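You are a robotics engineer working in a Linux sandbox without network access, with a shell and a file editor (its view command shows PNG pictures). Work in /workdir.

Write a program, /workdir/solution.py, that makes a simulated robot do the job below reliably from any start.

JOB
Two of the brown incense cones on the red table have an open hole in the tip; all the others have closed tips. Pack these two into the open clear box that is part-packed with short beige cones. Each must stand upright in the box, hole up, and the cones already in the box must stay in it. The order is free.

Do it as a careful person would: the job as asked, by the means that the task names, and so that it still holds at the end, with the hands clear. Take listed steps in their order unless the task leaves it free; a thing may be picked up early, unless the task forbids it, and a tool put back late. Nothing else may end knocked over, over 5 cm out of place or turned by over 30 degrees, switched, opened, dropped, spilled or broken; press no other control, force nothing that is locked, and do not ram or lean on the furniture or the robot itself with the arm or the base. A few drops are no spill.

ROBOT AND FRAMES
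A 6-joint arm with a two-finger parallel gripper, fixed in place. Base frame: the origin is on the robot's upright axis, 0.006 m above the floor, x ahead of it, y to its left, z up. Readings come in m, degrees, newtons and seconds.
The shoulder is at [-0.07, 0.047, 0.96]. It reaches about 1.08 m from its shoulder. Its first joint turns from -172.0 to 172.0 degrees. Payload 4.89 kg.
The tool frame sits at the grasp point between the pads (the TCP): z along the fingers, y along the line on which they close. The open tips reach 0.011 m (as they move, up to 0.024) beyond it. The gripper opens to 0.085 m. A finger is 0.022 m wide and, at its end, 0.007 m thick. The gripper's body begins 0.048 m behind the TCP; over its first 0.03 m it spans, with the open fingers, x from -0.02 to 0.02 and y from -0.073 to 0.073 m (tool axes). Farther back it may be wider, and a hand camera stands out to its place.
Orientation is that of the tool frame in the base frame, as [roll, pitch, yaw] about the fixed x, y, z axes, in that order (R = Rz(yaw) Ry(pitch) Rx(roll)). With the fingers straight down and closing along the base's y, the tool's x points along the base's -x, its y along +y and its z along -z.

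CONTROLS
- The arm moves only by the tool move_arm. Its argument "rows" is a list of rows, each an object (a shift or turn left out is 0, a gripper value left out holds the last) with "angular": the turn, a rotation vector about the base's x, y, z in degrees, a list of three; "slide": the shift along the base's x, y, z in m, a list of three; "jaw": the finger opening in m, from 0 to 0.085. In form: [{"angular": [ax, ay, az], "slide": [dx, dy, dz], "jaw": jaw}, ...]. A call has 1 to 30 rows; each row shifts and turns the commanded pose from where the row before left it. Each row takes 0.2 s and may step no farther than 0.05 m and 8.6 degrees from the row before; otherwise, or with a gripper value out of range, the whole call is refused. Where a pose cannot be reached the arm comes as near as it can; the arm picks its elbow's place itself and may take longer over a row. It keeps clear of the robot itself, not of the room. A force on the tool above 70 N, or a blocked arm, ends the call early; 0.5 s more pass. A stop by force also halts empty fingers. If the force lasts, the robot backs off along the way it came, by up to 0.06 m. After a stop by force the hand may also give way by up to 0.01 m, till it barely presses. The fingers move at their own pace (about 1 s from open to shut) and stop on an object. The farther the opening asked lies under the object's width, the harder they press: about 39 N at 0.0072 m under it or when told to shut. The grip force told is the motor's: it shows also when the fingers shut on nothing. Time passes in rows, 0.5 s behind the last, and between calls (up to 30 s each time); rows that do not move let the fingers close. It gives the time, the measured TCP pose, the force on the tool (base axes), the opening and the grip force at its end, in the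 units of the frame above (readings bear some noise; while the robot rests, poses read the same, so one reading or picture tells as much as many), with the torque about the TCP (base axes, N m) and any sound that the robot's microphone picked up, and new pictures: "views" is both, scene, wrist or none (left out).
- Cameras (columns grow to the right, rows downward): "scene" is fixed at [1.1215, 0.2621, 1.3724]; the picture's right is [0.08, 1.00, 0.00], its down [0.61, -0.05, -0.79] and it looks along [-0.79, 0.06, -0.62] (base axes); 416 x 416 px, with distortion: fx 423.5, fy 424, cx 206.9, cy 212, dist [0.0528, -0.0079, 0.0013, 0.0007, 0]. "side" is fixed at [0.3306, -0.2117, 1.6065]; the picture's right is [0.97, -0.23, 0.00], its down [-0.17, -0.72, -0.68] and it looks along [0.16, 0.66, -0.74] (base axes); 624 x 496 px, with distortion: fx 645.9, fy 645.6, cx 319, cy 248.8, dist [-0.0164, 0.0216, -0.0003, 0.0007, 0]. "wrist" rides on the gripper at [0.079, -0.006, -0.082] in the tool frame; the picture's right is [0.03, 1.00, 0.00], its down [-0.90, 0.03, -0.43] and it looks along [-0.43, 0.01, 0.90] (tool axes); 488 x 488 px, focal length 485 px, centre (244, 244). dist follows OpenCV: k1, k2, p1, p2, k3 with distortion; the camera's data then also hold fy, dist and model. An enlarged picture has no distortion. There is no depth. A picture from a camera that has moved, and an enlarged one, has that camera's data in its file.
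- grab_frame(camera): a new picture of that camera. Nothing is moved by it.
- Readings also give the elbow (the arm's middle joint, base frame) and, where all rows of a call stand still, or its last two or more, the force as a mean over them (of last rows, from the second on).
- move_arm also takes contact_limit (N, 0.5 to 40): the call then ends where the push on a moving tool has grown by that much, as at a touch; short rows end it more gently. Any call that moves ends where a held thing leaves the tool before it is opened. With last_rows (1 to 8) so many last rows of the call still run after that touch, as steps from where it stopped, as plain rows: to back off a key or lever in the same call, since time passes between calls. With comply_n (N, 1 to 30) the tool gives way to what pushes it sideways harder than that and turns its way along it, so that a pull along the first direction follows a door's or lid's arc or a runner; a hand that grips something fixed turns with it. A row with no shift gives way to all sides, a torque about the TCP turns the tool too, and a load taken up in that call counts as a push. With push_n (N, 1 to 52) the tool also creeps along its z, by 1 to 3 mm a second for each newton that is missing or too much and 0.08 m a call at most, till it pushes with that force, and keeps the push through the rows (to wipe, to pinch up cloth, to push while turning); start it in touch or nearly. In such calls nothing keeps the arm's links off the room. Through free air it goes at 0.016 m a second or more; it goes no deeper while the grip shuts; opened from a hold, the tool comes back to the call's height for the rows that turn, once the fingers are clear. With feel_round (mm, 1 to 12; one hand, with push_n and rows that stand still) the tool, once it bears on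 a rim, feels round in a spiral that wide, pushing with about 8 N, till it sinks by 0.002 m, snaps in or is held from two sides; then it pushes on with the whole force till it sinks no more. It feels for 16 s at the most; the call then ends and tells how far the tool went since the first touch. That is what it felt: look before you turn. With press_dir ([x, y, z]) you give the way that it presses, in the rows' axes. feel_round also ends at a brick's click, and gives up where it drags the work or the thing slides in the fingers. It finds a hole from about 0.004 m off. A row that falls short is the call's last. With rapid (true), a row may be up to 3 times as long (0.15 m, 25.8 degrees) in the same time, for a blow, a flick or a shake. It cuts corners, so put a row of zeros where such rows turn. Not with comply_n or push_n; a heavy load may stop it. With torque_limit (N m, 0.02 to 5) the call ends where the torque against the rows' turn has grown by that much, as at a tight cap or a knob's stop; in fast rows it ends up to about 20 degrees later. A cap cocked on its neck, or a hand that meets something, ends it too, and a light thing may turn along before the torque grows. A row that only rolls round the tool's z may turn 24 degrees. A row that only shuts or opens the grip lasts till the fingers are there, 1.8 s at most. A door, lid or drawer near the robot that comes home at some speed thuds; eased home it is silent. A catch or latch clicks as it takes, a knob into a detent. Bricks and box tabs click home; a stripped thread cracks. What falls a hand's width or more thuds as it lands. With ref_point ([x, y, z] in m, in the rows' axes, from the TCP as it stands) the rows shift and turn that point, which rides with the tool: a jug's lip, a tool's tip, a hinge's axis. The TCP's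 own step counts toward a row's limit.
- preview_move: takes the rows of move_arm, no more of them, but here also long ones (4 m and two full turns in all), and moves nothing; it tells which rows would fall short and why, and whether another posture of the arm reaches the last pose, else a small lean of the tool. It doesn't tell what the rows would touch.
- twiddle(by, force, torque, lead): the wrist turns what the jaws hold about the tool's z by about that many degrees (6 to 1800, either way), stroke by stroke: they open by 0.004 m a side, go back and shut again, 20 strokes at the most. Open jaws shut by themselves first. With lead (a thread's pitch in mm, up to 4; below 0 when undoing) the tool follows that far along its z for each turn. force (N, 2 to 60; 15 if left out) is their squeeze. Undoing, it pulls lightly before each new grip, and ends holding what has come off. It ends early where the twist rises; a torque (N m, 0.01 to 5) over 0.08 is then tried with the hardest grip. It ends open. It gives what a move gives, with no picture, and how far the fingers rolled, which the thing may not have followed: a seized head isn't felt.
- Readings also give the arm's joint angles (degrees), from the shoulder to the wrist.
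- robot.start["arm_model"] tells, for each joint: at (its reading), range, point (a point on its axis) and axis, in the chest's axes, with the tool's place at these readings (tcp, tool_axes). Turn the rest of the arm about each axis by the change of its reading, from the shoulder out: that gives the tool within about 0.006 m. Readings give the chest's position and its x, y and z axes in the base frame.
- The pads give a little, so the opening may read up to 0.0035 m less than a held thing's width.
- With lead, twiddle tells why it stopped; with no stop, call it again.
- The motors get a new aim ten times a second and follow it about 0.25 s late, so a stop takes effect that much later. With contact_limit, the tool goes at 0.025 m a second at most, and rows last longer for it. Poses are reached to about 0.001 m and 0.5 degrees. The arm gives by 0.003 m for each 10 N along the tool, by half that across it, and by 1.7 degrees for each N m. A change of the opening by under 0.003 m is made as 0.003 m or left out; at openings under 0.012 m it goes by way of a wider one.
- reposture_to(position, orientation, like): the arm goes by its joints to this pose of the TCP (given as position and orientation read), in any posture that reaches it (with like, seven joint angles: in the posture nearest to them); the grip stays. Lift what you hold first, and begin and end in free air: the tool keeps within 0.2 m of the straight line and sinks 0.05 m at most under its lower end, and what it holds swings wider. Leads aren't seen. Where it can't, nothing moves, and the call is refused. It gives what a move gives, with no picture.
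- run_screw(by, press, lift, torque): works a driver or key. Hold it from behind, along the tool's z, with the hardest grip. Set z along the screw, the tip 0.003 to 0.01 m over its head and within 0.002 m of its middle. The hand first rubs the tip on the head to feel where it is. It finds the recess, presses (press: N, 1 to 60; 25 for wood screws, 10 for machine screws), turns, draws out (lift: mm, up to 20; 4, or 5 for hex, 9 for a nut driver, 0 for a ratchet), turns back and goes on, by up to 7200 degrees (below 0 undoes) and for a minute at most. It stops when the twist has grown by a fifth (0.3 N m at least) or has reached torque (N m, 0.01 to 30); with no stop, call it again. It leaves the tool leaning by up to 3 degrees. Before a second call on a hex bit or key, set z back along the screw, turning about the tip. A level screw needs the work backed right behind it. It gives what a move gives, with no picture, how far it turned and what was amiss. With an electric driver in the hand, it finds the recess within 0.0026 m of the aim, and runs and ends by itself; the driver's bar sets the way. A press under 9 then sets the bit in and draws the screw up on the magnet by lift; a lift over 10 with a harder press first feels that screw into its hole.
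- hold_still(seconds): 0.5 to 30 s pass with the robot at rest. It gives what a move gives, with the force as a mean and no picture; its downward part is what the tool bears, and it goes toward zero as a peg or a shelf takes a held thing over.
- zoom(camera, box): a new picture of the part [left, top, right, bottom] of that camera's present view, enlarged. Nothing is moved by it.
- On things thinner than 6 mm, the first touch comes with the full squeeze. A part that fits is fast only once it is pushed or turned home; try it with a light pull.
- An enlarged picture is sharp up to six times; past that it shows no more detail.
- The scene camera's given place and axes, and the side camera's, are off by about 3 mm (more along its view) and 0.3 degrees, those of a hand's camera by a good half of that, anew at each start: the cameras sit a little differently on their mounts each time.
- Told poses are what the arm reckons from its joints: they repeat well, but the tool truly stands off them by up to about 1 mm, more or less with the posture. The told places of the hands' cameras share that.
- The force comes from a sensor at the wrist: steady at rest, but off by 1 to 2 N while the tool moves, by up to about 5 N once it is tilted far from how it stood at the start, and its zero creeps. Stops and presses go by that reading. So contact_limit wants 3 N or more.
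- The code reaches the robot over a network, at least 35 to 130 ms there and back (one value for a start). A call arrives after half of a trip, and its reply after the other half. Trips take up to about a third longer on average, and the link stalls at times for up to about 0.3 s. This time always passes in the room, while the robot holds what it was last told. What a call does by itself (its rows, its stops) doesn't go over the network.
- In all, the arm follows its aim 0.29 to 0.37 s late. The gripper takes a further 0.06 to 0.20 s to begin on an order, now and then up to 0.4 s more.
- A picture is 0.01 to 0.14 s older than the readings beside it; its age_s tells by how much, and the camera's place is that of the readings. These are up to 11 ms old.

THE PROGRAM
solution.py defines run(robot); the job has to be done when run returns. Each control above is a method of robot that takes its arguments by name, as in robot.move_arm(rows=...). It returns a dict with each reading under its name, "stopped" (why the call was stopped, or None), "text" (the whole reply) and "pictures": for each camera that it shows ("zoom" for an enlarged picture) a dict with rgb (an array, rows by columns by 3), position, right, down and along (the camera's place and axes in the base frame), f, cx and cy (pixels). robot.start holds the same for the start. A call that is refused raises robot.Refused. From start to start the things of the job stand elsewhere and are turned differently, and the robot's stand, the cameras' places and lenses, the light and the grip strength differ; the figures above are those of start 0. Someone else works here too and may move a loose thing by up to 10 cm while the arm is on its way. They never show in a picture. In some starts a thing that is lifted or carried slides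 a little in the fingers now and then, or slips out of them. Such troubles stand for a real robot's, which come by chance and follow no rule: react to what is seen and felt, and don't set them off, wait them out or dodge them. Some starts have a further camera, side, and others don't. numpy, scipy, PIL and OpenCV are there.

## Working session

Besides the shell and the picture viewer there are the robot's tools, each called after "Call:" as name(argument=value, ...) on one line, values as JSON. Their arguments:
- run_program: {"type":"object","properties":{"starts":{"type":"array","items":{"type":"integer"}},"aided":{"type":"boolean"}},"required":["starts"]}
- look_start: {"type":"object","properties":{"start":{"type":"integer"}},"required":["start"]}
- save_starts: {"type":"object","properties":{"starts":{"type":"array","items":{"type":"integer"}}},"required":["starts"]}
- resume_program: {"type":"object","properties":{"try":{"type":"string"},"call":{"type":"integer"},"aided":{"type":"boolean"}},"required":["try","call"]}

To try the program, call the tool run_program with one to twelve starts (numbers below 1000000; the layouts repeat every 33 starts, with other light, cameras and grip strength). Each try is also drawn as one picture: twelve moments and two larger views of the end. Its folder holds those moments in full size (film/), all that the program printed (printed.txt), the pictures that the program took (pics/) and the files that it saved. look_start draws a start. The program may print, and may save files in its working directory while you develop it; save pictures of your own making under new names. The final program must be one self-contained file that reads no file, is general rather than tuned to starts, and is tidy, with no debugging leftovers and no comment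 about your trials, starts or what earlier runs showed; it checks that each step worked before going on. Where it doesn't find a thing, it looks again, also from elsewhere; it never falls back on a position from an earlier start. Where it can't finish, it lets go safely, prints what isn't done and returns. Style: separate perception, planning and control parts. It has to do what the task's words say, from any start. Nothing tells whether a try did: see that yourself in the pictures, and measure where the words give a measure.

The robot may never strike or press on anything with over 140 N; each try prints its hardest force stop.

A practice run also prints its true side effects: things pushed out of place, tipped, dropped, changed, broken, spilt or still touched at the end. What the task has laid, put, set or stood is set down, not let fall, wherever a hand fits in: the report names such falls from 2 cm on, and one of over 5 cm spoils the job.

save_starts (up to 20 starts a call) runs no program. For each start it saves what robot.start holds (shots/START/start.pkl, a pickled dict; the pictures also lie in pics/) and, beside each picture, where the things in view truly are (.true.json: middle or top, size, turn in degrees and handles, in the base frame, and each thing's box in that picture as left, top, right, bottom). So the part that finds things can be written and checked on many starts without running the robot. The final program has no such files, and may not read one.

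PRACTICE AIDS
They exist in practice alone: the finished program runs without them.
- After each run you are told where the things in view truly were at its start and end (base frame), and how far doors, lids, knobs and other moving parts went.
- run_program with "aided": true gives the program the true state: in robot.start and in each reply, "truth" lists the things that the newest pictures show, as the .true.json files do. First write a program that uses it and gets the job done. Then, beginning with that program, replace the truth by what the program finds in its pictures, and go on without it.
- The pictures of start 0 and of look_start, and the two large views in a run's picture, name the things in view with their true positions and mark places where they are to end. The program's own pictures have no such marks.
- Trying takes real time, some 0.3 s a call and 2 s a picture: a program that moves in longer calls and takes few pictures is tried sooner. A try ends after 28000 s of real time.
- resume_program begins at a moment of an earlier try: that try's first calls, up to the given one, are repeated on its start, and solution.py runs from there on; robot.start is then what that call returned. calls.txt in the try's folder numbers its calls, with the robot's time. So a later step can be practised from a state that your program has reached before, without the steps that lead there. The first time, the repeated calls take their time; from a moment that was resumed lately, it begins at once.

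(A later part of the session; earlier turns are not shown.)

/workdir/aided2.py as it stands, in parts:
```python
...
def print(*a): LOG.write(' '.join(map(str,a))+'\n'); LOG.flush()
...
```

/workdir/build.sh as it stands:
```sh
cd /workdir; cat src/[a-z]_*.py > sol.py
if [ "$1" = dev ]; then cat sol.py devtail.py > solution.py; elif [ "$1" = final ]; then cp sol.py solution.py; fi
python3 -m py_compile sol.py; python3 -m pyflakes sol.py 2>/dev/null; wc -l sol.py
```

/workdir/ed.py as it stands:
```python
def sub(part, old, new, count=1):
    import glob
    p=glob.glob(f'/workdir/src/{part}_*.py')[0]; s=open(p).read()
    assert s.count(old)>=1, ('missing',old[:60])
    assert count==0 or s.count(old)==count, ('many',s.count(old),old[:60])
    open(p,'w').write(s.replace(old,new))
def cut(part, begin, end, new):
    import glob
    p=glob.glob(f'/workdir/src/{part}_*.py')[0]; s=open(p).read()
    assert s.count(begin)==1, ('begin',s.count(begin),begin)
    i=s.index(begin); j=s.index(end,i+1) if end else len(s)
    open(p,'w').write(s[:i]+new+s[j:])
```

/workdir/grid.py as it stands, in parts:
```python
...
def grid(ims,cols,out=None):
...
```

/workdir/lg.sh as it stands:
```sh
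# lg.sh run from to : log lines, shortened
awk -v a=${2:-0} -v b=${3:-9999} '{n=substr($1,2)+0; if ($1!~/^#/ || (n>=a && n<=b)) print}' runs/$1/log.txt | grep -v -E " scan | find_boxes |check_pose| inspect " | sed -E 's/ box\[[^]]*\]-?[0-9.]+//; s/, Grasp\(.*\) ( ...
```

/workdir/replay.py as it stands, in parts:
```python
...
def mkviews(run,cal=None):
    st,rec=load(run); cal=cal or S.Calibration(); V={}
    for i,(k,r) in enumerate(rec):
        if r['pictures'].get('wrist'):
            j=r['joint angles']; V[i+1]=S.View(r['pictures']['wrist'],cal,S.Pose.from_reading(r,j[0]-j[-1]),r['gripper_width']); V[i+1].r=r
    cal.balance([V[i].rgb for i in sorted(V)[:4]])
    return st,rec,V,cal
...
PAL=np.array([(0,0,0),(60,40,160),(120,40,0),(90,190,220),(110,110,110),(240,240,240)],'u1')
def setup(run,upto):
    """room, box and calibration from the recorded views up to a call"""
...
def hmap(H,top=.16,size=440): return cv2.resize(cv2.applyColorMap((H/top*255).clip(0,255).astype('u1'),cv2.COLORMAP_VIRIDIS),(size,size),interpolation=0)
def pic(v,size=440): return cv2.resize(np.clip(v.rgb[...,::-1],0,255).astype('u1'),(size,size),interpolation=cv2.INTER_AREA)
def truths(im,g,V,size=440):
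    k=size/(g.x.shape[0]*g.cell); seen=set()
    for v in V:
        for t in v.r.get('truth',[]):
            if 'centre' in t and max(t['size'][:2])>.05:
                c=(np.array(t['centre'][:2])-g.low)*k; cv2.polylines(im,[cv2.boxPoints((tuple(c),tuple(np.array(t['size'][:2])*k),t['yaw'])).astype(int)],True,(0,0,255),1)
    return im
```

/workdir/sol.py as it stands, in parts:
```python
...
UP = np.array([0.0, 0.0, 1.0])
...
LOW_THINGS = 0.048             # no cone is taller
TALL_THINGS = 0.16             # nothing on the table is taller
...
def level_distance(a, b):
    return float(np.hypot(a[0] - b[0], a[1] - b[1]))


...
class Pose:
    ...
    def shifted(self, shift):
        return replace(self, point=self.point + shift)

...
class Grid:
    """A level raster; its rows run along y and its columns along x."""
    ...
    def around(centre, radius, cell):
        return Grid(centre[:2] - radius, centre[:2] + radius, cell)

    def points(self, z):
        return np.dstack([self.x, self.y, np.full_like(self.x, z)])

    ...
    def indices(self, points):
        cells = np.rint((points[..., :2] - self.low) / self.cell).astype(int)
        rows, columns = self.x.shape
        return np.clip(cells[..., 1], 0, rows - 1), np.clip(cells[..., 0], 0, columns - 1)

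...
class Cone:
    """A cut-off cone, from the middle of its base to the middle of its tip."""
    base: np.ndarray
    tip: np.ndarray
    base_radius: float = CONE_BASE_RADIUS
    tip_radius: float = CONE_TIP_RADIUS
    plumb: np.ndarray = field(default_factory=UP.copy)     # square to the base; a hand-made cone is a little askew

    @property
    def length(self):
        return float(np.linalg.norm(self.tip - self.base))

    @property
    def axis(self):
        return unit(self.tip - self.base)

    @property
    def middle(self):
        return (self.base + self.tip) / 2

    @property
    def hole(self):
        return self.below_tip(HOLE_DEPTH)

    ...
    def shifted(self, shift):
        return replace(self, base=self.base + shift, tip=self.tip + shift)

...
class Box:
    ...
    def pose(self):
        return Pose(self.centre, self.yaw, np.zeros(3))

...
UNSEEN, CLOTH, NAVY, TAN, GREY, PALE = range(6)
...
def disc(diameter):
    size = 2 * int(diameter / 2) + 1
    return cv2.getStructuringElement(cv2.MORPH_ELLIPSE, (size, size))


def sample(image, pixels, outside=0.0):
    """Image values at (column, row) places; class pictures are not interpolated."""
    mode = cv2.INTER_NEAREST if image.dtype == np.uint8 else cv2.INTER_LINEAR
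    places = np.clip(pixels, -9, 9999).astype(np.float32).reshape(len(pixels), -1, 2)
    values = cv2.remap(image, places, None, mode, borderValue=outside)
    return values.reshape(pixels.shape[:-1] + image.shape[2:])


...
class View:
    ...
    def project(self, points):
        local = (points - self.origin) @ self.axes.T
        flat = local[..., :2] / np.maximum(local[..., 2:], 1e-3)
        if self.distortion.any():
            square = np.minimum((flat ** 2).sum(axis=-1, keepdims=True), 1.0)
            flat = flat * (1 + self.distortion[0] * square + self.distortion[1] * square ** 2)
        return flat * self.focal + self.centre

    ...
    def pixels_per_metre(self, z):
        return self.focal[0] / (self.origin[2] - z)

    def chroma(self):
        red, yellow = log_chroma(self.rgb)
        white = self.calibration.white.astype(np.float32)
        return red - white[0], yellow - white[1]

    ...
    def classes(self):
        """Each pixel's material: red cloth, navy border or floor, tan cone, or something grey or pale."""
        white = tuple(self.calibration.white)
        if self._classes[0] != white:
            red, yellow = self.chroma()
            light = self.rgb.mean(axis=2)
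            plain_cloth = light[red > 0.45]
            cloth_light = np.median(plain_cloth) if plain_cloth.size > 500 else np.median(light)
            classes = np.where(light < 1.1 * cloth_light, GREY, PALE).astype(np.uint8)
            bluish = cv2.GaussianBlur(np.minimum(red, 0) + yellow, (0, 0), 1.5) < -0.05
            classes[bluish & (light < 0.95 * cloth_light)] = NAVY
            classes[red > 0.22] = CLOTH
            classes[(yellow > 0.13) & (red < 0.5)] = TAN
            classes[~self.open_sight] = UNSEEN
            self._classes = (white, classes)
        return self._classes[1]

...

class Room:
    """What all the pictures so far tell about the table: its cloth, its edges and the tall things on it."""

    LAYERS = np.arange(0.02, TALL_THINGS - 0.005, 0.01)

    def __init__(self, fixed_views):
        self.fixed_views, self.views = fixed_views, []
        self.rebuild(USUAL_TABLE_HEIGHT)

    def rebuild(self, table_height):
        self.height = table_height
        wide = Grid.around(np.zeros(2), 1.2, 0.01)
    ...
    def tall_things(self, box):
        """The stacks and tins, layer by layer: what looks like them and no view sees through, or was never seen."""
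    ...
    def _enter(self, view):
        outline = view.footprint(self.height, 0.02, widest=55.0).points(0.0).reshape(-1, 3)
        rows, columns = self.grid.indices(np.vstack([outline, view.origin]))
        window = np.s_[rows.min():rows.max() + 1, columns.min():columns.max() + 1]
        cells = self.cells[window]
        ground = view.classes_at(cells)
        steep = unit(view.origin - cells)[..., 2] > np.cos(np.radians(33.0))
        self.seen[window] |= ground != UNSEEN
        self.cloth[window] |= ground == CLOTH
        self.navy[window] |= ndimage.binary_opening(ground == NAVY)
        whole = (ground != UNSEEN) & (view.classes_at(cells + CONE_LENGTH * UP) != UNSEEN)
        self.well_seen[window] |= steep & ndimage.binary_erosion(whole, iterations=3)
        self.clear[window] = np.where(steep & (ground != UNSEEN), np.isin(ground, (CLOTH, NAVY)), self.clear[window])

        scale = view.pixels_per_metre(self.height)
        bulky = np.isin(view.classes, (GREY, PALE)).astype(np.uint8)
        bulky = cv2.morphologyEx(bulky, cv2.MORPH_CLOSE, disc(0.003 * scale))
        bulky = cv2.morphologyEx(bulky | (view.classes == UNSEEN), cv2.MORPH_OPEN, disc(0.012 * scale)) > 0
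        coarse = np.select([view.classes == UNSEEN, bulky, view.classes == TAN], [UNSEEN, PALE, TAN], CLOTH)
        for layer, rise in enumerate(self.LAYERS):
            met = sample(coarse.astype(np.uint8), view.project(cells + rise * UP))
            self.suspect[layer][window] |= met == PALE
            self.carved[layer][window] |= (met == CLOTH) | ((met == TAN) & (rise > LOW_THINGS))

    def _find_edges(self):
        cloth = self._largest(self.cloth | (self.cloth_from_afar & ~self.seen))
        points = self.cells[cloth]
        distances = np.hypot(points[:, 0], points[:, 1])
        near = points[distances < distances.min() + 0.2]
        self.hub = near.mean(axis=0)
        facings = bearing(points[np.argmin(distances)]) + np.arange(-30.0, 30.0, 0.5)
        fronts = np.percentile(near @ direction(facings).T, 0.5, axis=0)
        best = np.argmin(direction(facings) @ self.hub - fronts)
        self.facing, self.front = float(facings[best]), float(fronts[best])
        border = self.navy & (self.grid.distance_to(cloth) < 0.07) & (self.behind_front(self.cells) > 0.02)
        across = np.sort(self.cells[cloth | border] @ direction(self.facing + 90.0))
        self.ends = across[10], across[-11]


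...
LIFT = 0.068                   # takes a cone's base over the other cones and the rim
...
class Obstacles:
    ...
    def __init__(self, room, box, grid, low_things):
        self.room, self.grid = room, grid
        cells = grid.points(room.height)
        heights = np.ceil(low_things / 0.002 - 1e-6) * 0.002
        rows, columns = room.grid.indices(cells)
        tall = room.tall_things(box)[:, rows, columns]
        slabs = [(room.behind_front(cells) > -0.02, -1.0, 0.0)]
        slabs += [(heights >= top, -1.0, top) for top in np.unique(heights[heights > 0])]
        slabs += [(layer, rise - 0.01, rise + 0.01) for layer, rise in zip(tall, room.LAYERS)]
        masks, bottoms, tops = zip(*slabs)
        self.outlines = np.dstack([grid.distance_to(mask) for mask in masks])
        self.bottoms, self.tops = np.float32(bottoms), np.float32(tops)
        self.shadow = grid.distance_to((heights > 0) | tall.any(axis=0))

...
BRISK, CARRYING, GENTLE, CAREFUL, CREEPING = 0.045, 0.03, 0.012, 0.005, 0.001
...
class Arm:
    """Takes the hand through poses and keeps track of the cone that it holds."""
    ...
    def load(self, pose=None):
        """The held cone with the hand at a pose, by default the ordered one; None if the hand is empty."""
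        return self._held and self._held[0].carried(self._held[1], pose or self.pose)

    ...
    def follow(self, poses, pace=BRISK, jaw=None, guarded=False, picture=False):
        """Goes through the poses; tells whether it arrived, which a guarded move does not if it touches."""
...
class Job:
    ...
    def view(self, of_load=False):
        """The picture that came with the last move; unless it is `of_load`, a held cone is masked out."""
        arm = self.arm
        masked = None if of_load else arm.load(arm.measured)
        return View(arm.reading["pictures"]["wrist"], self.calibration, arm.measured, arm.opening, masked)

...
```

```bash
cd /workdir && head -c 900 runs/006_start8/printed.txt; echo; ls runs/006_start8; for d in runs/00[56]_start*; do echo $d; cat $d/printed.txt $d/log.txt 2>/dev/null | grep -E "^(grip|lift|carry|## LOST)" | cut -c1-100 | head -4; done | head -70; sed -n 56,80p aided2.py
```

```text
calls.txt
film
film.png
log.txt
pics
printed.txt
probe.pkl
solution.py
runs/005_start0
runs/005_start2
runs/005_start5
runs/006_start1
runs/006_start10
## LOST time: 32.0
gripper_width: 0.0
gripper_force: 27.3
runs/006_start12
runs/006_start18
runs/006_start20
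## LOST time: 30.8
gripper_width: 0.0
gripper_force: 22.0
runs/006_start25
runs/006_start4
runs/006_start7
runs/006_start8
## LOST time: 66.3
gripper_width: 0.0
gripper_force: 24.7
runs/006_start9
                if stretch(G+[0,0,0.08],R)<0.80: break
            a.go(np.r_[a.last['position'][:2],G[2]+0.16])
            go('high',np.r_[G[:2]-R[:2,2]*0.12,G[2]+0.16],R,jaw=0.085)
            if np.hypot(*c[:2])>0.8: break
            go('hover',G+[0,0,0.06],R)
            if np.linalg.norm(np.array(cones()[k]['centre'][:2])-c[:2])>0.002: print('## MOVED'); continue
            go('pre',G+[0,0,0.025],R,jaw=0.032,settle=4)
            if np.linalg.norm(np.array(cones()[k]['centre'][:2])-c[:2])>0.002: print('## MOVED'); continue
            go('down',G,R,step=0.01)
            go('grip',G,R,jaw=0.0,settle=5)
            go('lift',G+[0,0,0.075],R,step=0.015)
            B=box(); b=np.array(B['top']); y=np.radians(B['yaw']); ex=np.array([np.cos(y),np.sin(y),0]); ey=np.array([-ex[1],ex[0],0])
            R2=down(B['yaw']+90,tilt)
            S=b+ex*(0.031,0.003)[k]-ey*0.0245+[0,0,h-0.016]-R2[:,2]*0.024
            go('carry',S+[0,0,0.07],R2,step=0.03)
            if a.last['stopped'] or a.last['gripper_width']<0.005:
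                print('## LOST',a.last['text']); go('lost',np.array(a.last['position'])+[0,0,0.1],jaw=0.085,settle=5); break
            go('over',S+[0,0,0.05],R2,step=0.01)
            go('low',S+[0,0,0.008],R2,step=0.005,contact_limit=5)
            go('touch',S-[0,0,0.004],R2,step=0.001,contact_limit=4)
            go('open',np.array(a.last['position']),R2,jaw=a.last['gripper_width']+0.004,settle=4)
            go('up',S+[0,0,0.08],R2,step=0.01)
            break
    R=down(B['yaw']+90,25)
    go('end',b+[0,0,0.25]-R@cam,R,jaw=0.085)
```

```bash
cd /workdir && sh lg.sh 014_start10 45 140 170 | grep -v -E "confirm_cone|find_lying|recover|-> \[\] " | sed -E 's/ \[641,336,784\]t0//'
```

```text
#45 fit_box -> [Box([643.2,375.4,764.0] -50.3 1.001),[1.0,1.0,1.0,1.0]] TRUE [455,850,785]t0
#45 standing_cone -> Cone(b=[640.8,335.1,764.4] d=[3.8,1.6,37.4] r=11.7/7.0) TRUE [455,850,785]t0
#45 _fitting -> [Grasp(Pose([454,845,820] h=94 tilt=-12/-0) o=32 d=9.5) +18] 
#50 t 126.5 [0.454,0.8457,0.8197] jaw 0.011711030009172823 w 0.0147 18.7 F [0.7,-0.1,0.1] []
#51 t 128.8 [0.4541,0.8445,0.8876] jaw None w 0.0115 0.0 F [0.8,0.0,-0.5] row 6: the held thing left the tool; the commande []
#52 t 130.3 [0.4541,0.8446,0.8876] jaw 0.0185 w 0.0189 0.0 F [0.5,0.2,-0.7] []
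#60 standing_cone -> Cone(b=[498.8,888.3,762.4] d=[-0.1,-1.4,43.9] r=11.7/6.9) TRUE [500,888,785]t0
#60 _fitting -> [Grasp(Pose([495,877,819] h=71 tilt=-32/0) o=32 d=9.0) +37] 
#65 t 170.4 [0.4947,0.8748,0.8195] jaw 0.01087378884378721 w 0.0137 20.5 F [1.2,-0.5,-0.1] []
#66 t 172.6 [0.4936,0.8745,0.8873] jaw None w 0.0105 0.0 F [1.5,-0.7,-1.5] row 6: the held thing left the tool; the commande []
#67 t 174.2 [0.4936,0.8745,0.8873] jaw 0.0175 w 0.0176 0.0 F [1.2,-0.8,-1.3] []
#75 lying_cone -> Cone(b=[478.7,879.1,773.2] d=[-16.6,-41.6,-5.1] r=12.3/6.6) TRUE [471,858,771]t98
#75 _fitting -> [Grasp(Pose([468,845,792] h=67 tilt=-16/7) o=35 d=20.5) +107] 
#75 rest -> Pose([341,594,793] h=53 tilt=-16/7) 
#80 t 214.6 [0.4674,0.8447,0.7897] jaw None w 0.0353 0.0 F [0.9,0.4,0.9] row 9: touch
#82 t 217.7 [0.4689,0.8467,0.7908] jaw 0.015990230453142497 w 0.0191 16.9 F [0.9,0.0,0.1] []
#83 rest -> Pose([341,595,792] h=53 tilt=-16/7) 
#84 t 221.8 [0.4051,0.6887,0.8601] jaw None w 0.0151 0.0 F [1.3,0.1,-0.2] row 7: the held thing left the tool; the commande []
#90 lying_cone -> Cone(b=[455.9,771.9,774.1] d=[-23.4,-38.0,-6.1] r=12.4/6.8) TRUE [445,753,771]t97
#90 _fitting -> [Grasp(Pose([441,753,793] h=21 tilt=6/-11) o=56 d=31.0) +66] 
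#90 rest -> Pose([326,605,792] h=99 tilt=6/-11) 
#96 t 255.5 [0.4409,0.7541,0.7887] jaw None w 0.0565 0.1 F [-0.1,-1.6,2.3] row 9: touch
#98 t 259.3 [0.4425,0.7536,0.7928] jaw 0.01741144220153545 w 0.0185 3.2 F [-0.1,-0.1,0.2] row 5: the held thing left the tool; the commande []
#106 lying_cone -> Cone(b=[471.0,761.6,772.5] d=[-40.8,-20.0,-3.9] r=12.4/6.9) TRUE [451,752,771]t97
#106 _fitting -> [Grasp(Pose([436,751,791] h=26 tilt=-0/-14) o=35 d=20.5) +73] 
#106 rest -> Pose([336,596,793] h=68 tilt=-0/-14) 
#111 t 290.2 [0.4365,0.7522,0.7898] jaw None w 0.0353 0.1 F [0.4,-0.8,1.4] row 6: touch
#113 t 293.2 [0.4375,0.7514,0.7911] jaw 0.014432097571989853 w 0.0181 17.1 F [-0.2,0.1,-0.2] []
#114 rest -> Pose([336,595,793] h=68 tilt=0/-14) 
#117 t 306.5 [0.3369,0.5947,0.7907] jaw None w 0.0176 20.6 F [0.8,0.4,1.5] row 21: touch
#124 lying_cone -> Cone(b=[353.0,626.0,772.5] d=[-14.2,-42.3,-3.1] r=12.5/6.7) TRUE [346,605,771]t97
#124 _fitting -> [Grasp(Pose([340,587,787] h=71 tilt=-52/-0) o=35 d=21.5) +201] 
#124 rest -> Pose([364,549,802] h=213 tilt=42/-0) 
#129 t 334.9 [0.3391,0.5859,0.7849] jaw None w 0.0353 0.0 F [2.0,0.0,-0.1] row 6: touch
#131 t 338.0 [0.3405,0.5871,0.7861] jaw 0.015040916537108297 w 0.0176 21.1 F [2.3,-0.6,-1.3] []
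#132 t 340.3 [0.3392,0.5868,0.8545] jaw None w 0.0151 0.0 F [2.0,-0.4,-2.1] row 6: the held thing left the tool; the commande []
#133 t 341.9 [0.3392,0.5868,0.8545] jaw 0.0221 w 0.0225 0.0 F [2.2,-0.8,-2.0] ['heard: thud']
END 456.5 [218,528,10]t99
```

```bash
cd /workdir && cat > exp2.py <<'E'

def run(robot):
    arm=Arm(robot)
    def true():
        t=min([t for t in arm.reading['truth'] if 'hollow' in t['name']],key=lambda t:level_distance(t['centre'],arm.pose.point),default=None); return t and (t['centre'],t['tilt'])
    def go(tag,*a,**k):
        try: arm.follow(*a,picture=True,**k); s=''
        except Setback: s=arm.reading['stopped'][:50]
        print(tag,arm.reading['position'],arm.opening,arm.reading['gripper_force'],true(),s)
    DEEP,JAW=@@
    p=arm.pose.shifted(-DEEP*UP)
    if DEEP: go('deep',[p],CAREFUL)
    go('grip',[],jaw=JAW)
    go('lift',[p.shifted(LIFT*UP)],GENTLE)
    go('after',[])
E
sed 's/@@/0.0,0.0/' exp2.py | cat sol.py - > solution.py
```

```text
(no output)
```

Call:
resume_program(try="014_start10", call=49, aided=true)

```text
start 10: the program ran to its end; ended at 130 s after 3 calls; force stops 0; side effects: cone dark was dropped, not set down; picture: runs/015_start10/film.png
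truly, at the start (base frame, m): dark hollow-tipped incense cone middle [0.37, 0.583, 0.782], turned -33.0 degrees; open box top [0.644, 0.376, 0.764], turned -50.0 degrees; dark hollow-tipped incense cone middle [0.455, 0.85, 0.785], turned 149.0 degrees; short incense cone middle [0.672, 0.343, 0.781], turned -50.0 degrees; short incense cone middle [0.658, 0.359, 0.781], turned -51.0 degrees; short incense cone middle [0.612, 0.378, 0.781], turned -50.0 degrees; short incense cone middle [0.675, 0.36, 0.781], turned -50.0 degrees; part-packed cone box middle [0.644, 0.376, 0.784], turned -50.0 degrees; short incense cone middle [0.661, 0.376, 0.781], turned -50.0 degrees; short incense cone middle [0.645, 0.377, 0.779], turned -50.0 degrees; short incense cone middle [0.689, 0.358, 0.781], turned -50.0 degrees; short incense cone middle [0.601, 0.395, 0.778], turned -50.0 degrees; short incense cone middle [0.648, 0.392, 0.778], turned -50.0 degrees; short incense cone middle [0.678, 0.376, 0.778], turned -50.0 degrees; short incense cone middle [0.635, 0.408, 0.785], turned -49.0 degrees; short incense cone middle [0.617, 0.41, 0.779], turned -50.0 degrees
truly, at the end (base frame, m): dark hollow-tipped incense cone middle [0.641, 0.336, 0.784], turned -50.0 degrees; open box top [0.644, 0.376, 0.764], turned -50.0 degrees; dark hollow-tipped incense cone middle [0.454, 0.85, 0.785], turned 163.0 degrees; empty clear box middle [0.361, 0.934, 0.877], turned -38.0 degrees; empty clear box middle [0.361, 0.934, 0.87], turned -38.0 degrees; empty clear box middle [0.361, 0.934, 0.863], turned -38.0 degrees; empty clear box middle [0.361, 0.934, 0.855], turned -38.0 degrees; empty clear box middle [0.361, 0.934, 0.848], turned -38.0 degrees; empty clear box middle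 [0.361, 0.934, 0.841], turned -38.0 degrees; empty clear box middle [0.361, 0.934, 0.834], turned -38.0 degrees; empty clear box middle [0.361, 0.934, 0.827], turned -38.0 degrees; empty clear box middle [0.361, 0.934, 0.82], turned -38.0 degrees; empty clear box middle [0.361, 0.934, 0.813], turned -38.0 degrees; white plastic spoon middle [0.514, 0.969, 0.881], turned -131.0 degrees; empty clear box middle [0.361, 0.934, 0.806], turned -38.0 degrees; mottled tan incense cone middle [0.513, 0.755, 0.78], turned -39.0 degrees
grip [0.4541, 0.8456, 0.8196] 0.0147 36.2 ([0.454, 0.85, 0.785], 2) 
lift [0.454, 0.8458, 0.8873] 0.0 25.8 ([0.454, 0.85, 0.785], 0) stopped in row 7: the held thing left the tool; th
after [0.454, 0.8459, 0.8872] 0.0 25.4 ([0.454, 0.85, 0.785], 0)
```

Call:
resume_program(try="014_start10", call=64, aided=true)

```text
start 10: the program ran to its end; ended at 173 s after 3 calls; force stops 0; side effects: none; picture: runs/016_start10/film.png
truly, at the start (base frame, m): dark hollow-tipped incense cone middle [0.37, 0.583, 0.782], turned -33.0 degrees; open box top [0.644, 0.376, 0.764], turned -50.0 degrees; dark hollow-tipped incense cone middle [0.455, 0.85, 0.785], turned 149.0 degrees; short incense cone middle [0.672, 0.343, 0.781], turned -50.0 degrees; short incense cone middle [0.658, 0.359, 0.781], turned -51.0 degrees; short incense cone middle [0.612, 0.378, 0.781], turned -50.0 degrees; short incense cone middle [0.675, 0.36, 0.781], turned -50.0 degrees; part-packed cone box middle [0.644, 0.376, 0.784], turned -50.0 degrees; short incense cone middle [0.661, 0.376, 0.781], turned -50.0 degrees; short incense cone middle [0.645, 0.377, 0.779], turned -50.0 degrees; short incense cone middle [0.689, 0.358, 0.781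], turned -50.0 degrees; short incense cone middle [0.601, 0.395, 0.778], turned -50.0 degrees; short incense cone middle [0.648, 0.392, 0.778], turned -50.0 degrees; short incense cone middle [0.678, 0.376, 0.778], turned -50.0 degrees; short incense cone middle [0.635, 0.408, 0.785], turned -49.0 degrees; short incense cone middle [0.617, 0.41, 0.779], turned -50.0 degrees
truly, at the end (base frame, m): dark hollow-tipped incense cone middle [0.641, 0.336, 0.784], turned -50.0 degrees; open box top [0.644, 0.376, 0.764], turned -50.0 degrees; dark hollow-tipped incense cone middle [0.454, 0.85, 0.785], turned 161.0 degrees; white plastic spoon middle [0.514, 0.969, 0.881], turned -131.0 degrees; powder-stained plastic box middle [0.531, 0.988, 0.877], turned 53.0 degrees; empty clear box middle [0.531, 0.988, 0.87], turned 53.0 degrees; empty clear box middle [0.531, 0.988, 0.863], turned 53.0 degrees; empty clear box middle [0.531, 0.988, 0.855], turned 53.0 degrees; empty clear box middle [0.531, 0.988, 0.848], turned 53.0 degrees; empty clear box middle [0.531, 0.988, 0.841], turned 53.0 degrees; empty clear box middle [0.531, 0.988, 0.834], turned 53.0 degrees; empty clear box middle [0.531, 0.988, 0.827], turned 53.0 degrees; clear box lid middle [0.606, 0.92, 0.819], turned 50.0 degrees; empty clear box middle [0.531, 0.988, 0.82], turned 53.0 degrees; clear box lid middle [0.606, 0.92, 0.815], turned 51.0 degrees; empty clear box middle [0.531, 0.988, 0.813], turned 53.0 degrees
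grip [0.4943, 0.8755, 0.8192] 0.0 28.2 ([0.454, 0.85, 0.785], 0) 
lift [0.4941, 0.8755, 0.8874] 0.0 28.0 ([0.454, 0.85, 0.785], 0) 
after [0.4941, 0.8755, 0.8874] 0.0 27.7 ([0.454, 0.85, 0.785], 0)
```

Call:
resume_program(try="014_start26", call=59, aided=true)

```text
start 26: the program ran to its end; ended at 171 s after 3 calls; force stops 0; side effects: cone dark is still touched; picture: runs/017_start26/film.png
truly, at the start (base frame, m): dark hollow-tipped incense cone middle [0.574, 0.693, 0.786], turned 75.0 degrees; open box top [0.656, 0.255, 0.768], turned -56.0 degrees; dark hollow-tipped incense cone middle [0.563, 0.76, 0.789], turned -34.0 degrees; mottled tan incense cone middle [0.552, 0.386, 0.788], turned -49.0 degrees; mottled tan incense cone middle [0.518, 0.409, 0.782], turned -49.0 degrees; mottled tan incense cone middle [0.54, 0.406, 0.783], turned -49.0 degrees; mottled tan incense cone middle [0.563, 0.406, 0.788], turned -49.0 degrees; mottled tan incense cone middle [0.577, 0.388, 0.785], turned -49.0 degrees; mottled tan incense cone middle [0.591, 0.369, 0.784], turned -49.0 degrees; mottled tan incense cone middle [0.51, 0.429, 0.782], turned -49.0 degrees; mottled tan incense cone middle [0.599, 0.391, 0.787], turned -49.0 degrees; mottled tan incense cone middle [0.552, 0.425, 0.782], turned -49.0 degrees; mottled tan incense cone middle [0.532, 0.434, 0.782], turned -49.0 degrees; mottled tan incense cone middle [0.585, 0.409, 0.783], turned -49.0 degrees; mottled tan incense cone middle [0.615, 0.374, 0.788], turned -49.0 degrees; mottled tan incense cone middle [0.517, 0.451, 0.788], turned -49.0 degrees
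truly, at the end (base frame, m): dark hollow-tipped incense cone middle [0.656, 0.218, 0.788], turned 6.0 degrees; open box top [0.656, 0.255, 0.768], turned -56.0 degrees; dark hollow-tipped incense cone middle [0.561, 0.76, 0.854], turned -35.0 degrees; empty clear box middle [0.471, 0.827, 0.881], turned -48.0 degrees; empty clear box middle [0.471, 0.827, 0.874], turned -48.0 degrees; empty clear box middle [0.471, 0.827, 0.867], turned -48.0 degrees; empty clear box middle [0.471, 0.827, 0.86], turned -48.0 degrees; white plastic spoon middle [0.627, 0.836, 0.886], turned -141.0 degrees; empty clear box middle [0.471, 0.827, 0.853], turned -48.0 degrees; empty clear box middle [0.471, 0.827, 0.846], turned -48.0 degrees; empty clear box middle [0.471, 0.827, 0.838], turned -48.0 degrees; powder-stained plastic box middle [0.648, 0.852, 0.881], turned 43.0 degrees; empty clear box middle [0.648, 0.852, 0.874], turned 43.0 degrees; empty clear box middle [0.471, 0.827, 0.831], turned -48.0 degrees; empty clear box middle [0.648, 0.852, 0.867], turned 43.0 degrees; empty clear box middle [0.648, 0.852, 0.86], turned 43.0 degrees
grip [0.5612, 0.7542, 0.8244] 0.0143 19.9 ([0.562, 0.76, 0.79], 2) 
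lift [0.5609, 0.7539, 0.8915] 0.0137 19.6 ([0.561, 0.76, 0.854], 1) 
after [0.5609, 0.7539, 0.8916] 0.0137 19.4 ([0.561, 0.76, 0.854], 1)
```

```bash
cd /workdir && python3 - <<'E'
import cv2,glob,numpy as np
from grid import grid
fs=sorted(glob.glob('runs/014_start26/film/*.png')); ims=[cv2.imread(f) for f in fs]; print(ims[0].shape)
h,w=ims[0].shape[:2]
c=[cv2.resize(im[int(h*.72):,int(w*.72):],(260,260),interpolation=cv2.INTER_CUBIC) for im in ims]
cv2.imwrite('my/g.png',np.vstack([np.hstack(c[:4]),np.hstack(c[4:8]),np.hstack(c[8:])]))
E
cat grid.py; python3 - <<'E'
import json,glob,numpy as np
for s in range(0,33,4):
    for f in glob.glob(f'/workdir/shots/{s}/pics/*.true.json'):
        T=json.load(open(f)); T=T if isinstance(T,list) else T.get('things',T)
        for t in T:
            if 'spoon' in t['name']: print(s,{k:v for k,v in t.items() if k not in('name','box')})
E
```

```text
(400, 640, 3)
import sys, cv2, numpy as np
def grid(ims,cols,out=None):
    ims=[cv2.imread(i) if isinstance(i,str) else i for i in ims]
    ims=[cv2.cvtColor(i,cv2.COLOR_GRAY2BGR) if i.ndim==2 else i for i in ims]
    h=max(i.shape[0] for i in ims); w=max(i.shape[1] for i in ims)
    rows=(len(ims)+cols-1)//cols
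    G=np.zeros((rows*h,cols*w,3),np.uint8)
    for k,i in enumerate(ims):
        G[k//cols*h:k//cols*h+i.shape[0],k%cols*w:k%cols*w+i.shape[1]]=i
    if out: cv2.imwrite(out,G)
    return G
if __name__=='__main__':
    grid(sys.argv[3:],int(sys.argv[2]),sys.argv[1])
```

View /workdir/my/g.png

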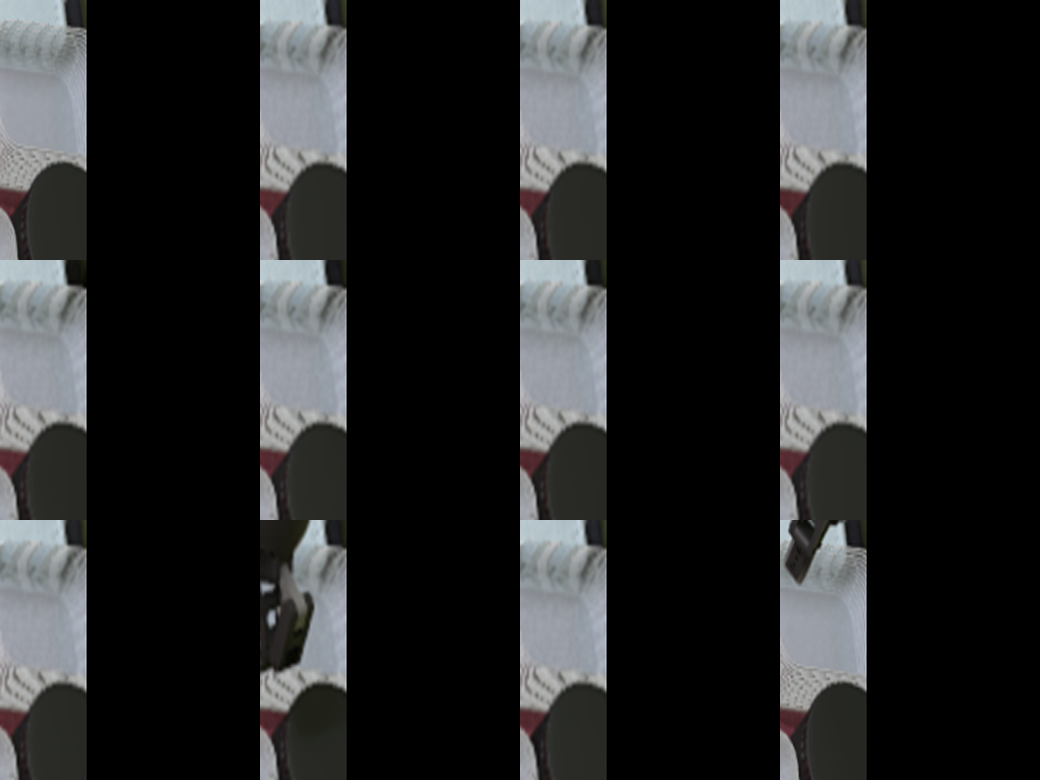

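```bash
cd /workdir && python3 - <<'E'
from replay import *
import glob
fs=sorted(glob.glob('runs/014_start26/film/*.png')); ims=[cv2.imread(f) for f in fs]
c=[cv2.resize(ims[i][300:400,420:520],(250,250),interpolation=cv2.INTER_CUBIC) for i in (0,8,9,11)]
st,rec,V,cal=mkviews('014_start26'); P=np.array([.627,.836,.886]); out=[]
for i,v in V.items():
    p=v.project(P)
    if (p>10).all() and (p<480).all(): out.append(i)
print(out)
pick=[out[0],out[len(out)//2],out[-2],out[-1]]; print(pick)
c+=[pic(V[i],250) for i in pick]
grid(c,4,'my/g.png')
E
```

```text
[65, 66, 67, 68, 70, 82, 84, 85, 86, 87]
[65, 82, 86, 87]
```

View /workdir/my/g.png

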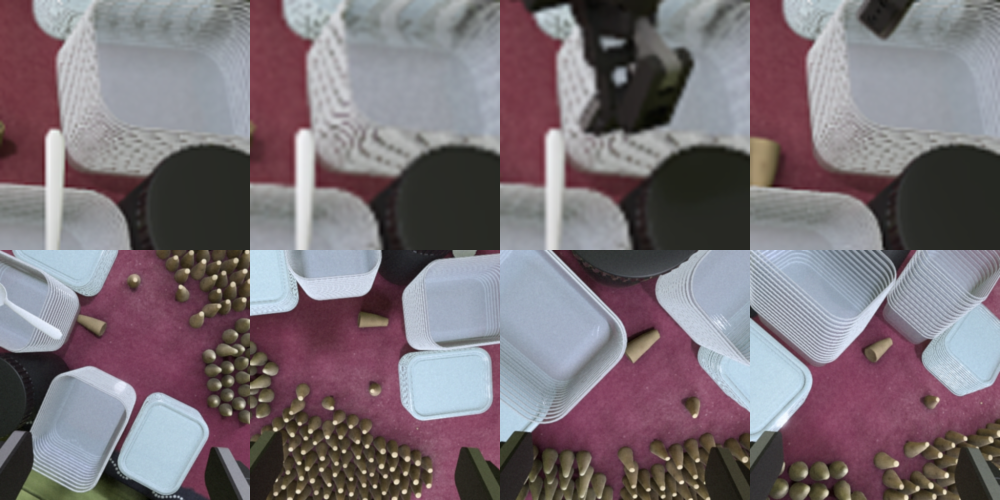

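```bash
cd /workdir && cat > t.py <<'E'
from replay import *
ims=[]
for run,upto,c in (('014_start26',22,[.563,.76]),('014_start26',70,[.6,.787]),('014_start10',45,[.455,.85]),('014_start13',20,[.467,.823])):
    st,rec,V,box,room,P=setup(run,upto)
    g=S.Grid.around(np.array(c),.2,.002); r,cc=room.grid.indices(g.points(0))
    T=room.tall_things(box); H=(T*room.LAYERS[:,None,None]).max(0)[r,cc]
    L=getattr(room,'LEVELS',room.LAYERS)
    raw=((~room.carved&room.suspect)*L[:,None,None]).max(0)[r,cc]
    ims.append((truths(hmap(H,size=280),g,V.values(),280),hmap(raw,size=280)))
grid([a for a,b in ims]+[b for a,b in ims],4,'my/g.png')
E
python3 t.py
```

```text
(no output)
```

View /workdir/my/g.png

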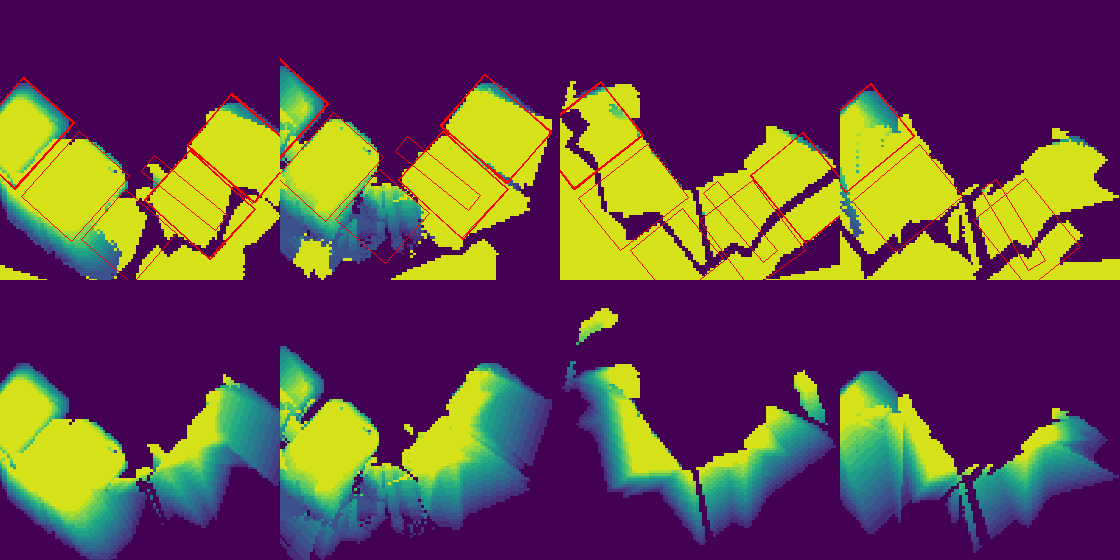

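```bash
cd /workdir && python3 - <<'E'
from replay import *
st,rec,V,cal=mkviews('014_start26'); st,rec,W,cal=mkviews('014_start10'); st,rec,X,cal=mkviews('014_start13')
vs=[V[65],V[67],W[58],X[18]]
grid([pic(v,300) for v in vs]+[cv2.resize(PAL[v.classes],(300,300),interpolation=cv2.INTER_AREA) for v in vs],4,'my/g.png')
E
```

```text
Traceback (most recent call last):
  File "<stdin>", line 3, in <module>
KeyError: 58
```

View /workdir/my/g.png

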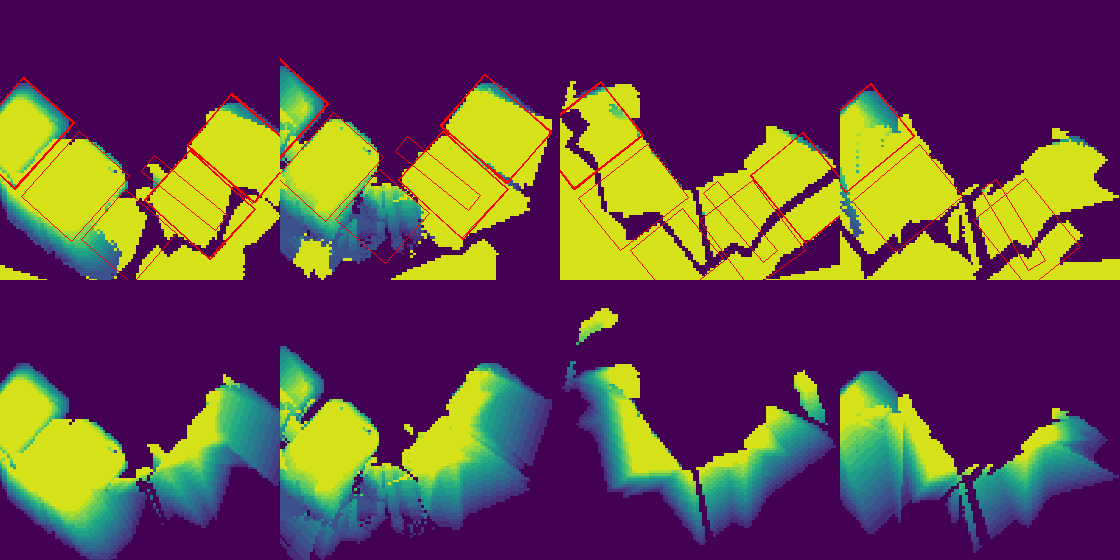

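```bash
cd /workdir && python3 - <<'E'
from replay import *
st,rec,V,cal=mkviews('014_start26'); st,rec,W,cal=mkviews('014_start10'); st,rec,X,cal=mkviews('014_start13')
n=lambda D,i:D[min(D,key=lambda k:abs(k-i))]
vs=[V[65],V[85],n(W,58),n(X,16)]
grid([pic(v,280) for v in vs]+[cv2.resize(PAL[v.classes],(280,280),interpolation=cv2.INTER_AREA) for v in vs],4,'my/g.png'); print('ok')
E
```

```text
ok
```

View /workdir/my/g.png

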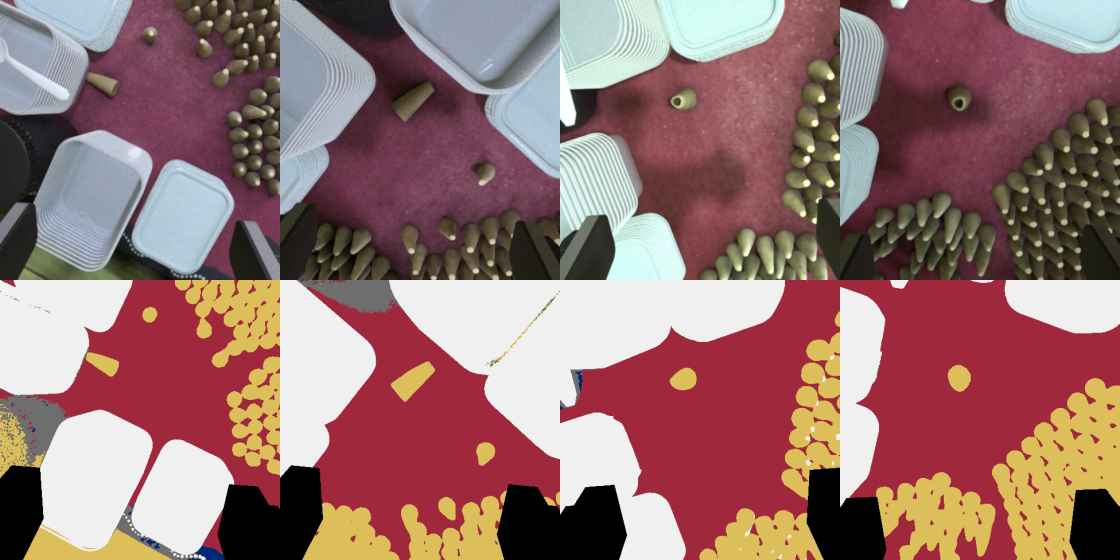

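```bash
cd /workdir && python3 - <<'E'
from ed import *
cut('b','''        scale = view.pixels_per_metre(self.height)
        bulky''','    def _find_edges','''        coarse = coarse_classes(view, view.pixels_per_metre(self.height))
        faces = np.append(self.LAYERS - 0.005, self.LAYERS[-1] + 0.005)
        met = [sample(coarse, view.project(cells + rise * UP)) for rise in faces]
        for layer, rise in enumerate(self.LAYERS):
            background = (CLOTH, TAN) if rise > LOW_THINGS else (CLOTH,)
            self.suspect[layer][window] |= (met[layer] == PALE) | (met[layer + 1] == PALE)
            self.carved[layer][window] |= np.isin(met[layer:layer + 2], background).all(axis=0)

''')
sub('b','class Room:','''def coarse_classes(view, scale):
    """The picture sorted into bulky things (PALE), cones (TAN) and open ground (CLOTH)."""
    classes, light = view.classes, view.rgb.mean(axis=2)
    tan = cv2.morphologyEx((classes == TAN).astype(np.uint8), cv2.MORPH_OPEN, disc(0.004 * scale))
    highlight = cv2.dilate(tan * light, np.ones_like(disc(0.03 * scale)))
    sheen = (classes == TAN) & (highlight < 0.7 * view.cloth_light)           # on black or clear things
    bulky = (np.isin(classes, (GREY, PALE)) | sheen).astype(np.uint8)
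    bulky = cv2.morphologyEx(bulky, cv2.MORPH_CLOSE, disc(0.004 * scale))
    bulky = cv2.morphologyEx(bulky | (classes == UNSEEN), cv2.MORPH_OPEN, disc(0.012 * scale)) > 0
    return np.select([classes == UNSEEN, bulky, classes == TAN], [UNSEEN, PALE, TAN], CLOTH).astype(np.uint8)


class Room:''')
sub('b','''            plain_cloth = light[red > 0.45]
            cloth_light = np.median(plain_cloth) if plain_cloth.size > 500 else np.median(light)
            classes = np.where(light < 1.1 * cloth_light, GREY, PALE).astype(np.uint8)''','''            cloth_light = self.cloth_light
            classes = np.where(light < 1.1 * cloth_light, GREY, PALE).astype(np.uint8)''')
sub('b','''            light = self.rgb.mean(axis=2)
            cloth_light = self.cloth_light
''','''            light, cloth_light = self.rgb.mean(axis=2), self.cloth_light
''')
sub('b','''    @property
    def classes(self):''','''    @property
    def cloth_light(self):
        """How bright the cloth is in this picture."""
        cloth = self.rgb[self.chroma()[0] > 0.45]
        return float(np.median((cloth if len(cloth) > 500 else self.rgb).mean(axis=-1)))

    @property
    def classes(self):''')
sub('b','LAYERS = np.arange(0.02, TALL_THINGS - 0.005, 0.01)','LAYERS = np.arange(0.025, TALL_THINGS, 0.01)')
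sub('c','(layer, rise - 0.01, rise + 0.01)','(layer, rise - 0.007, rise + 0.007)')
E
sh build.sh; python3 t.py && echo ok
```

```text
1771 sol.py
ok
```

View /workdir/my/g.png

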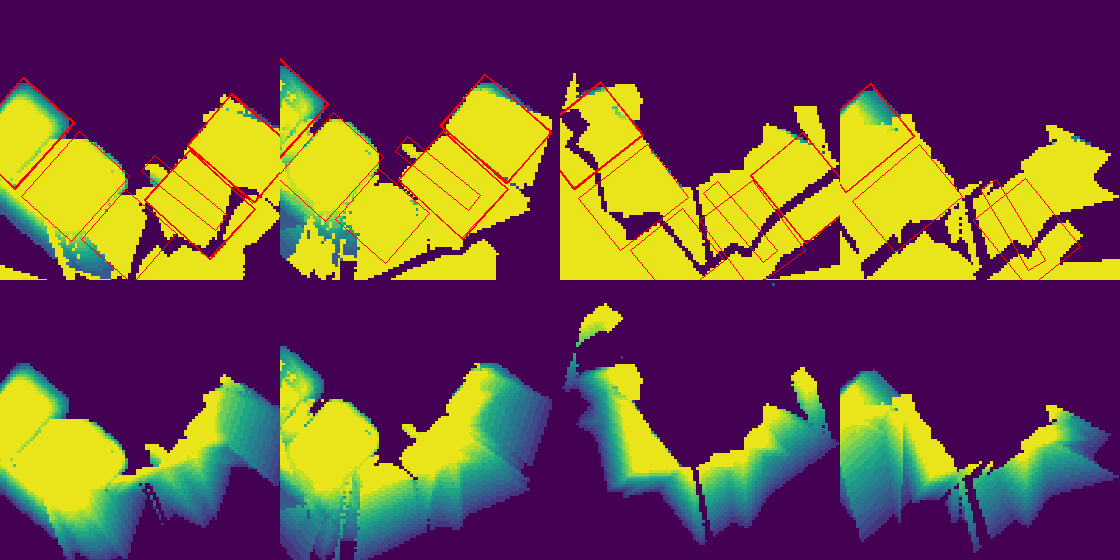

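```bash
cd /workdir && grep -n "def coarse_classes" src/b_perception.py && grep -n "SQUEEZE\|_jaw" src/*.py && ls runs | tail -4
```

```text
441:def coarse_classes(view, scale):
src/d_control.py:7:SQUEEZE = 0.004                # how far under the cone's width the fingers are sent
src/d_control.py:19:        self._jaw = self.opening
src/d_control.py:50:            rows[0][0]["jaw"] = self._jaw = float(np.clip(jaw, 0.0, FULL_OPENING))
src/d_control.py:80:        return self.opening > self._jaw + 0.0008 and self.reading["gripper_force"] > 3.0
src/d_control.py:84:        self.follow([], jaw=width - SQUEEZE)
src/d_control.py:121:        if self._hover and not self._held and self._jaw < 2 * CONE_BASE_RADIUS:
014_start8
015_start10
016_start10
017_start26
```

```bash
cd /workdir && python3 - <<'E'
from replay import *
ims=[]
for run,upto in (('014_start8',137),('014_start10',176)):
    st,rec,V,box,room,P=setup(run,upto)
    g=S.Grid([0,-.5],[1.2,1.2],.003); pts=g.points(room.height); im=np.zeros(pts.shape,'f4')
    for v in room.fixed_views+room.views:
        s=S.sample(v.rgb,v.project(pts)); m=S.sample(v.classes,v.project(pts))>0; im[m]=s[m]
    im=np.ascontiguousarray(im[...,::-1].clip(0,255).astype('u1'))
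    c=((P.body.shoulder[:2]-g.low)/g.cell).astype(int)
    for r in (.6,.8,1.0): cv2.circle(im,tuple(map(int,c)),int(r/g.cell),(0,255,0),1)
    ims.append(im[::-1])
grid(ims,2,'my/g.png'); print('ok')
E
```

```text
ok
```

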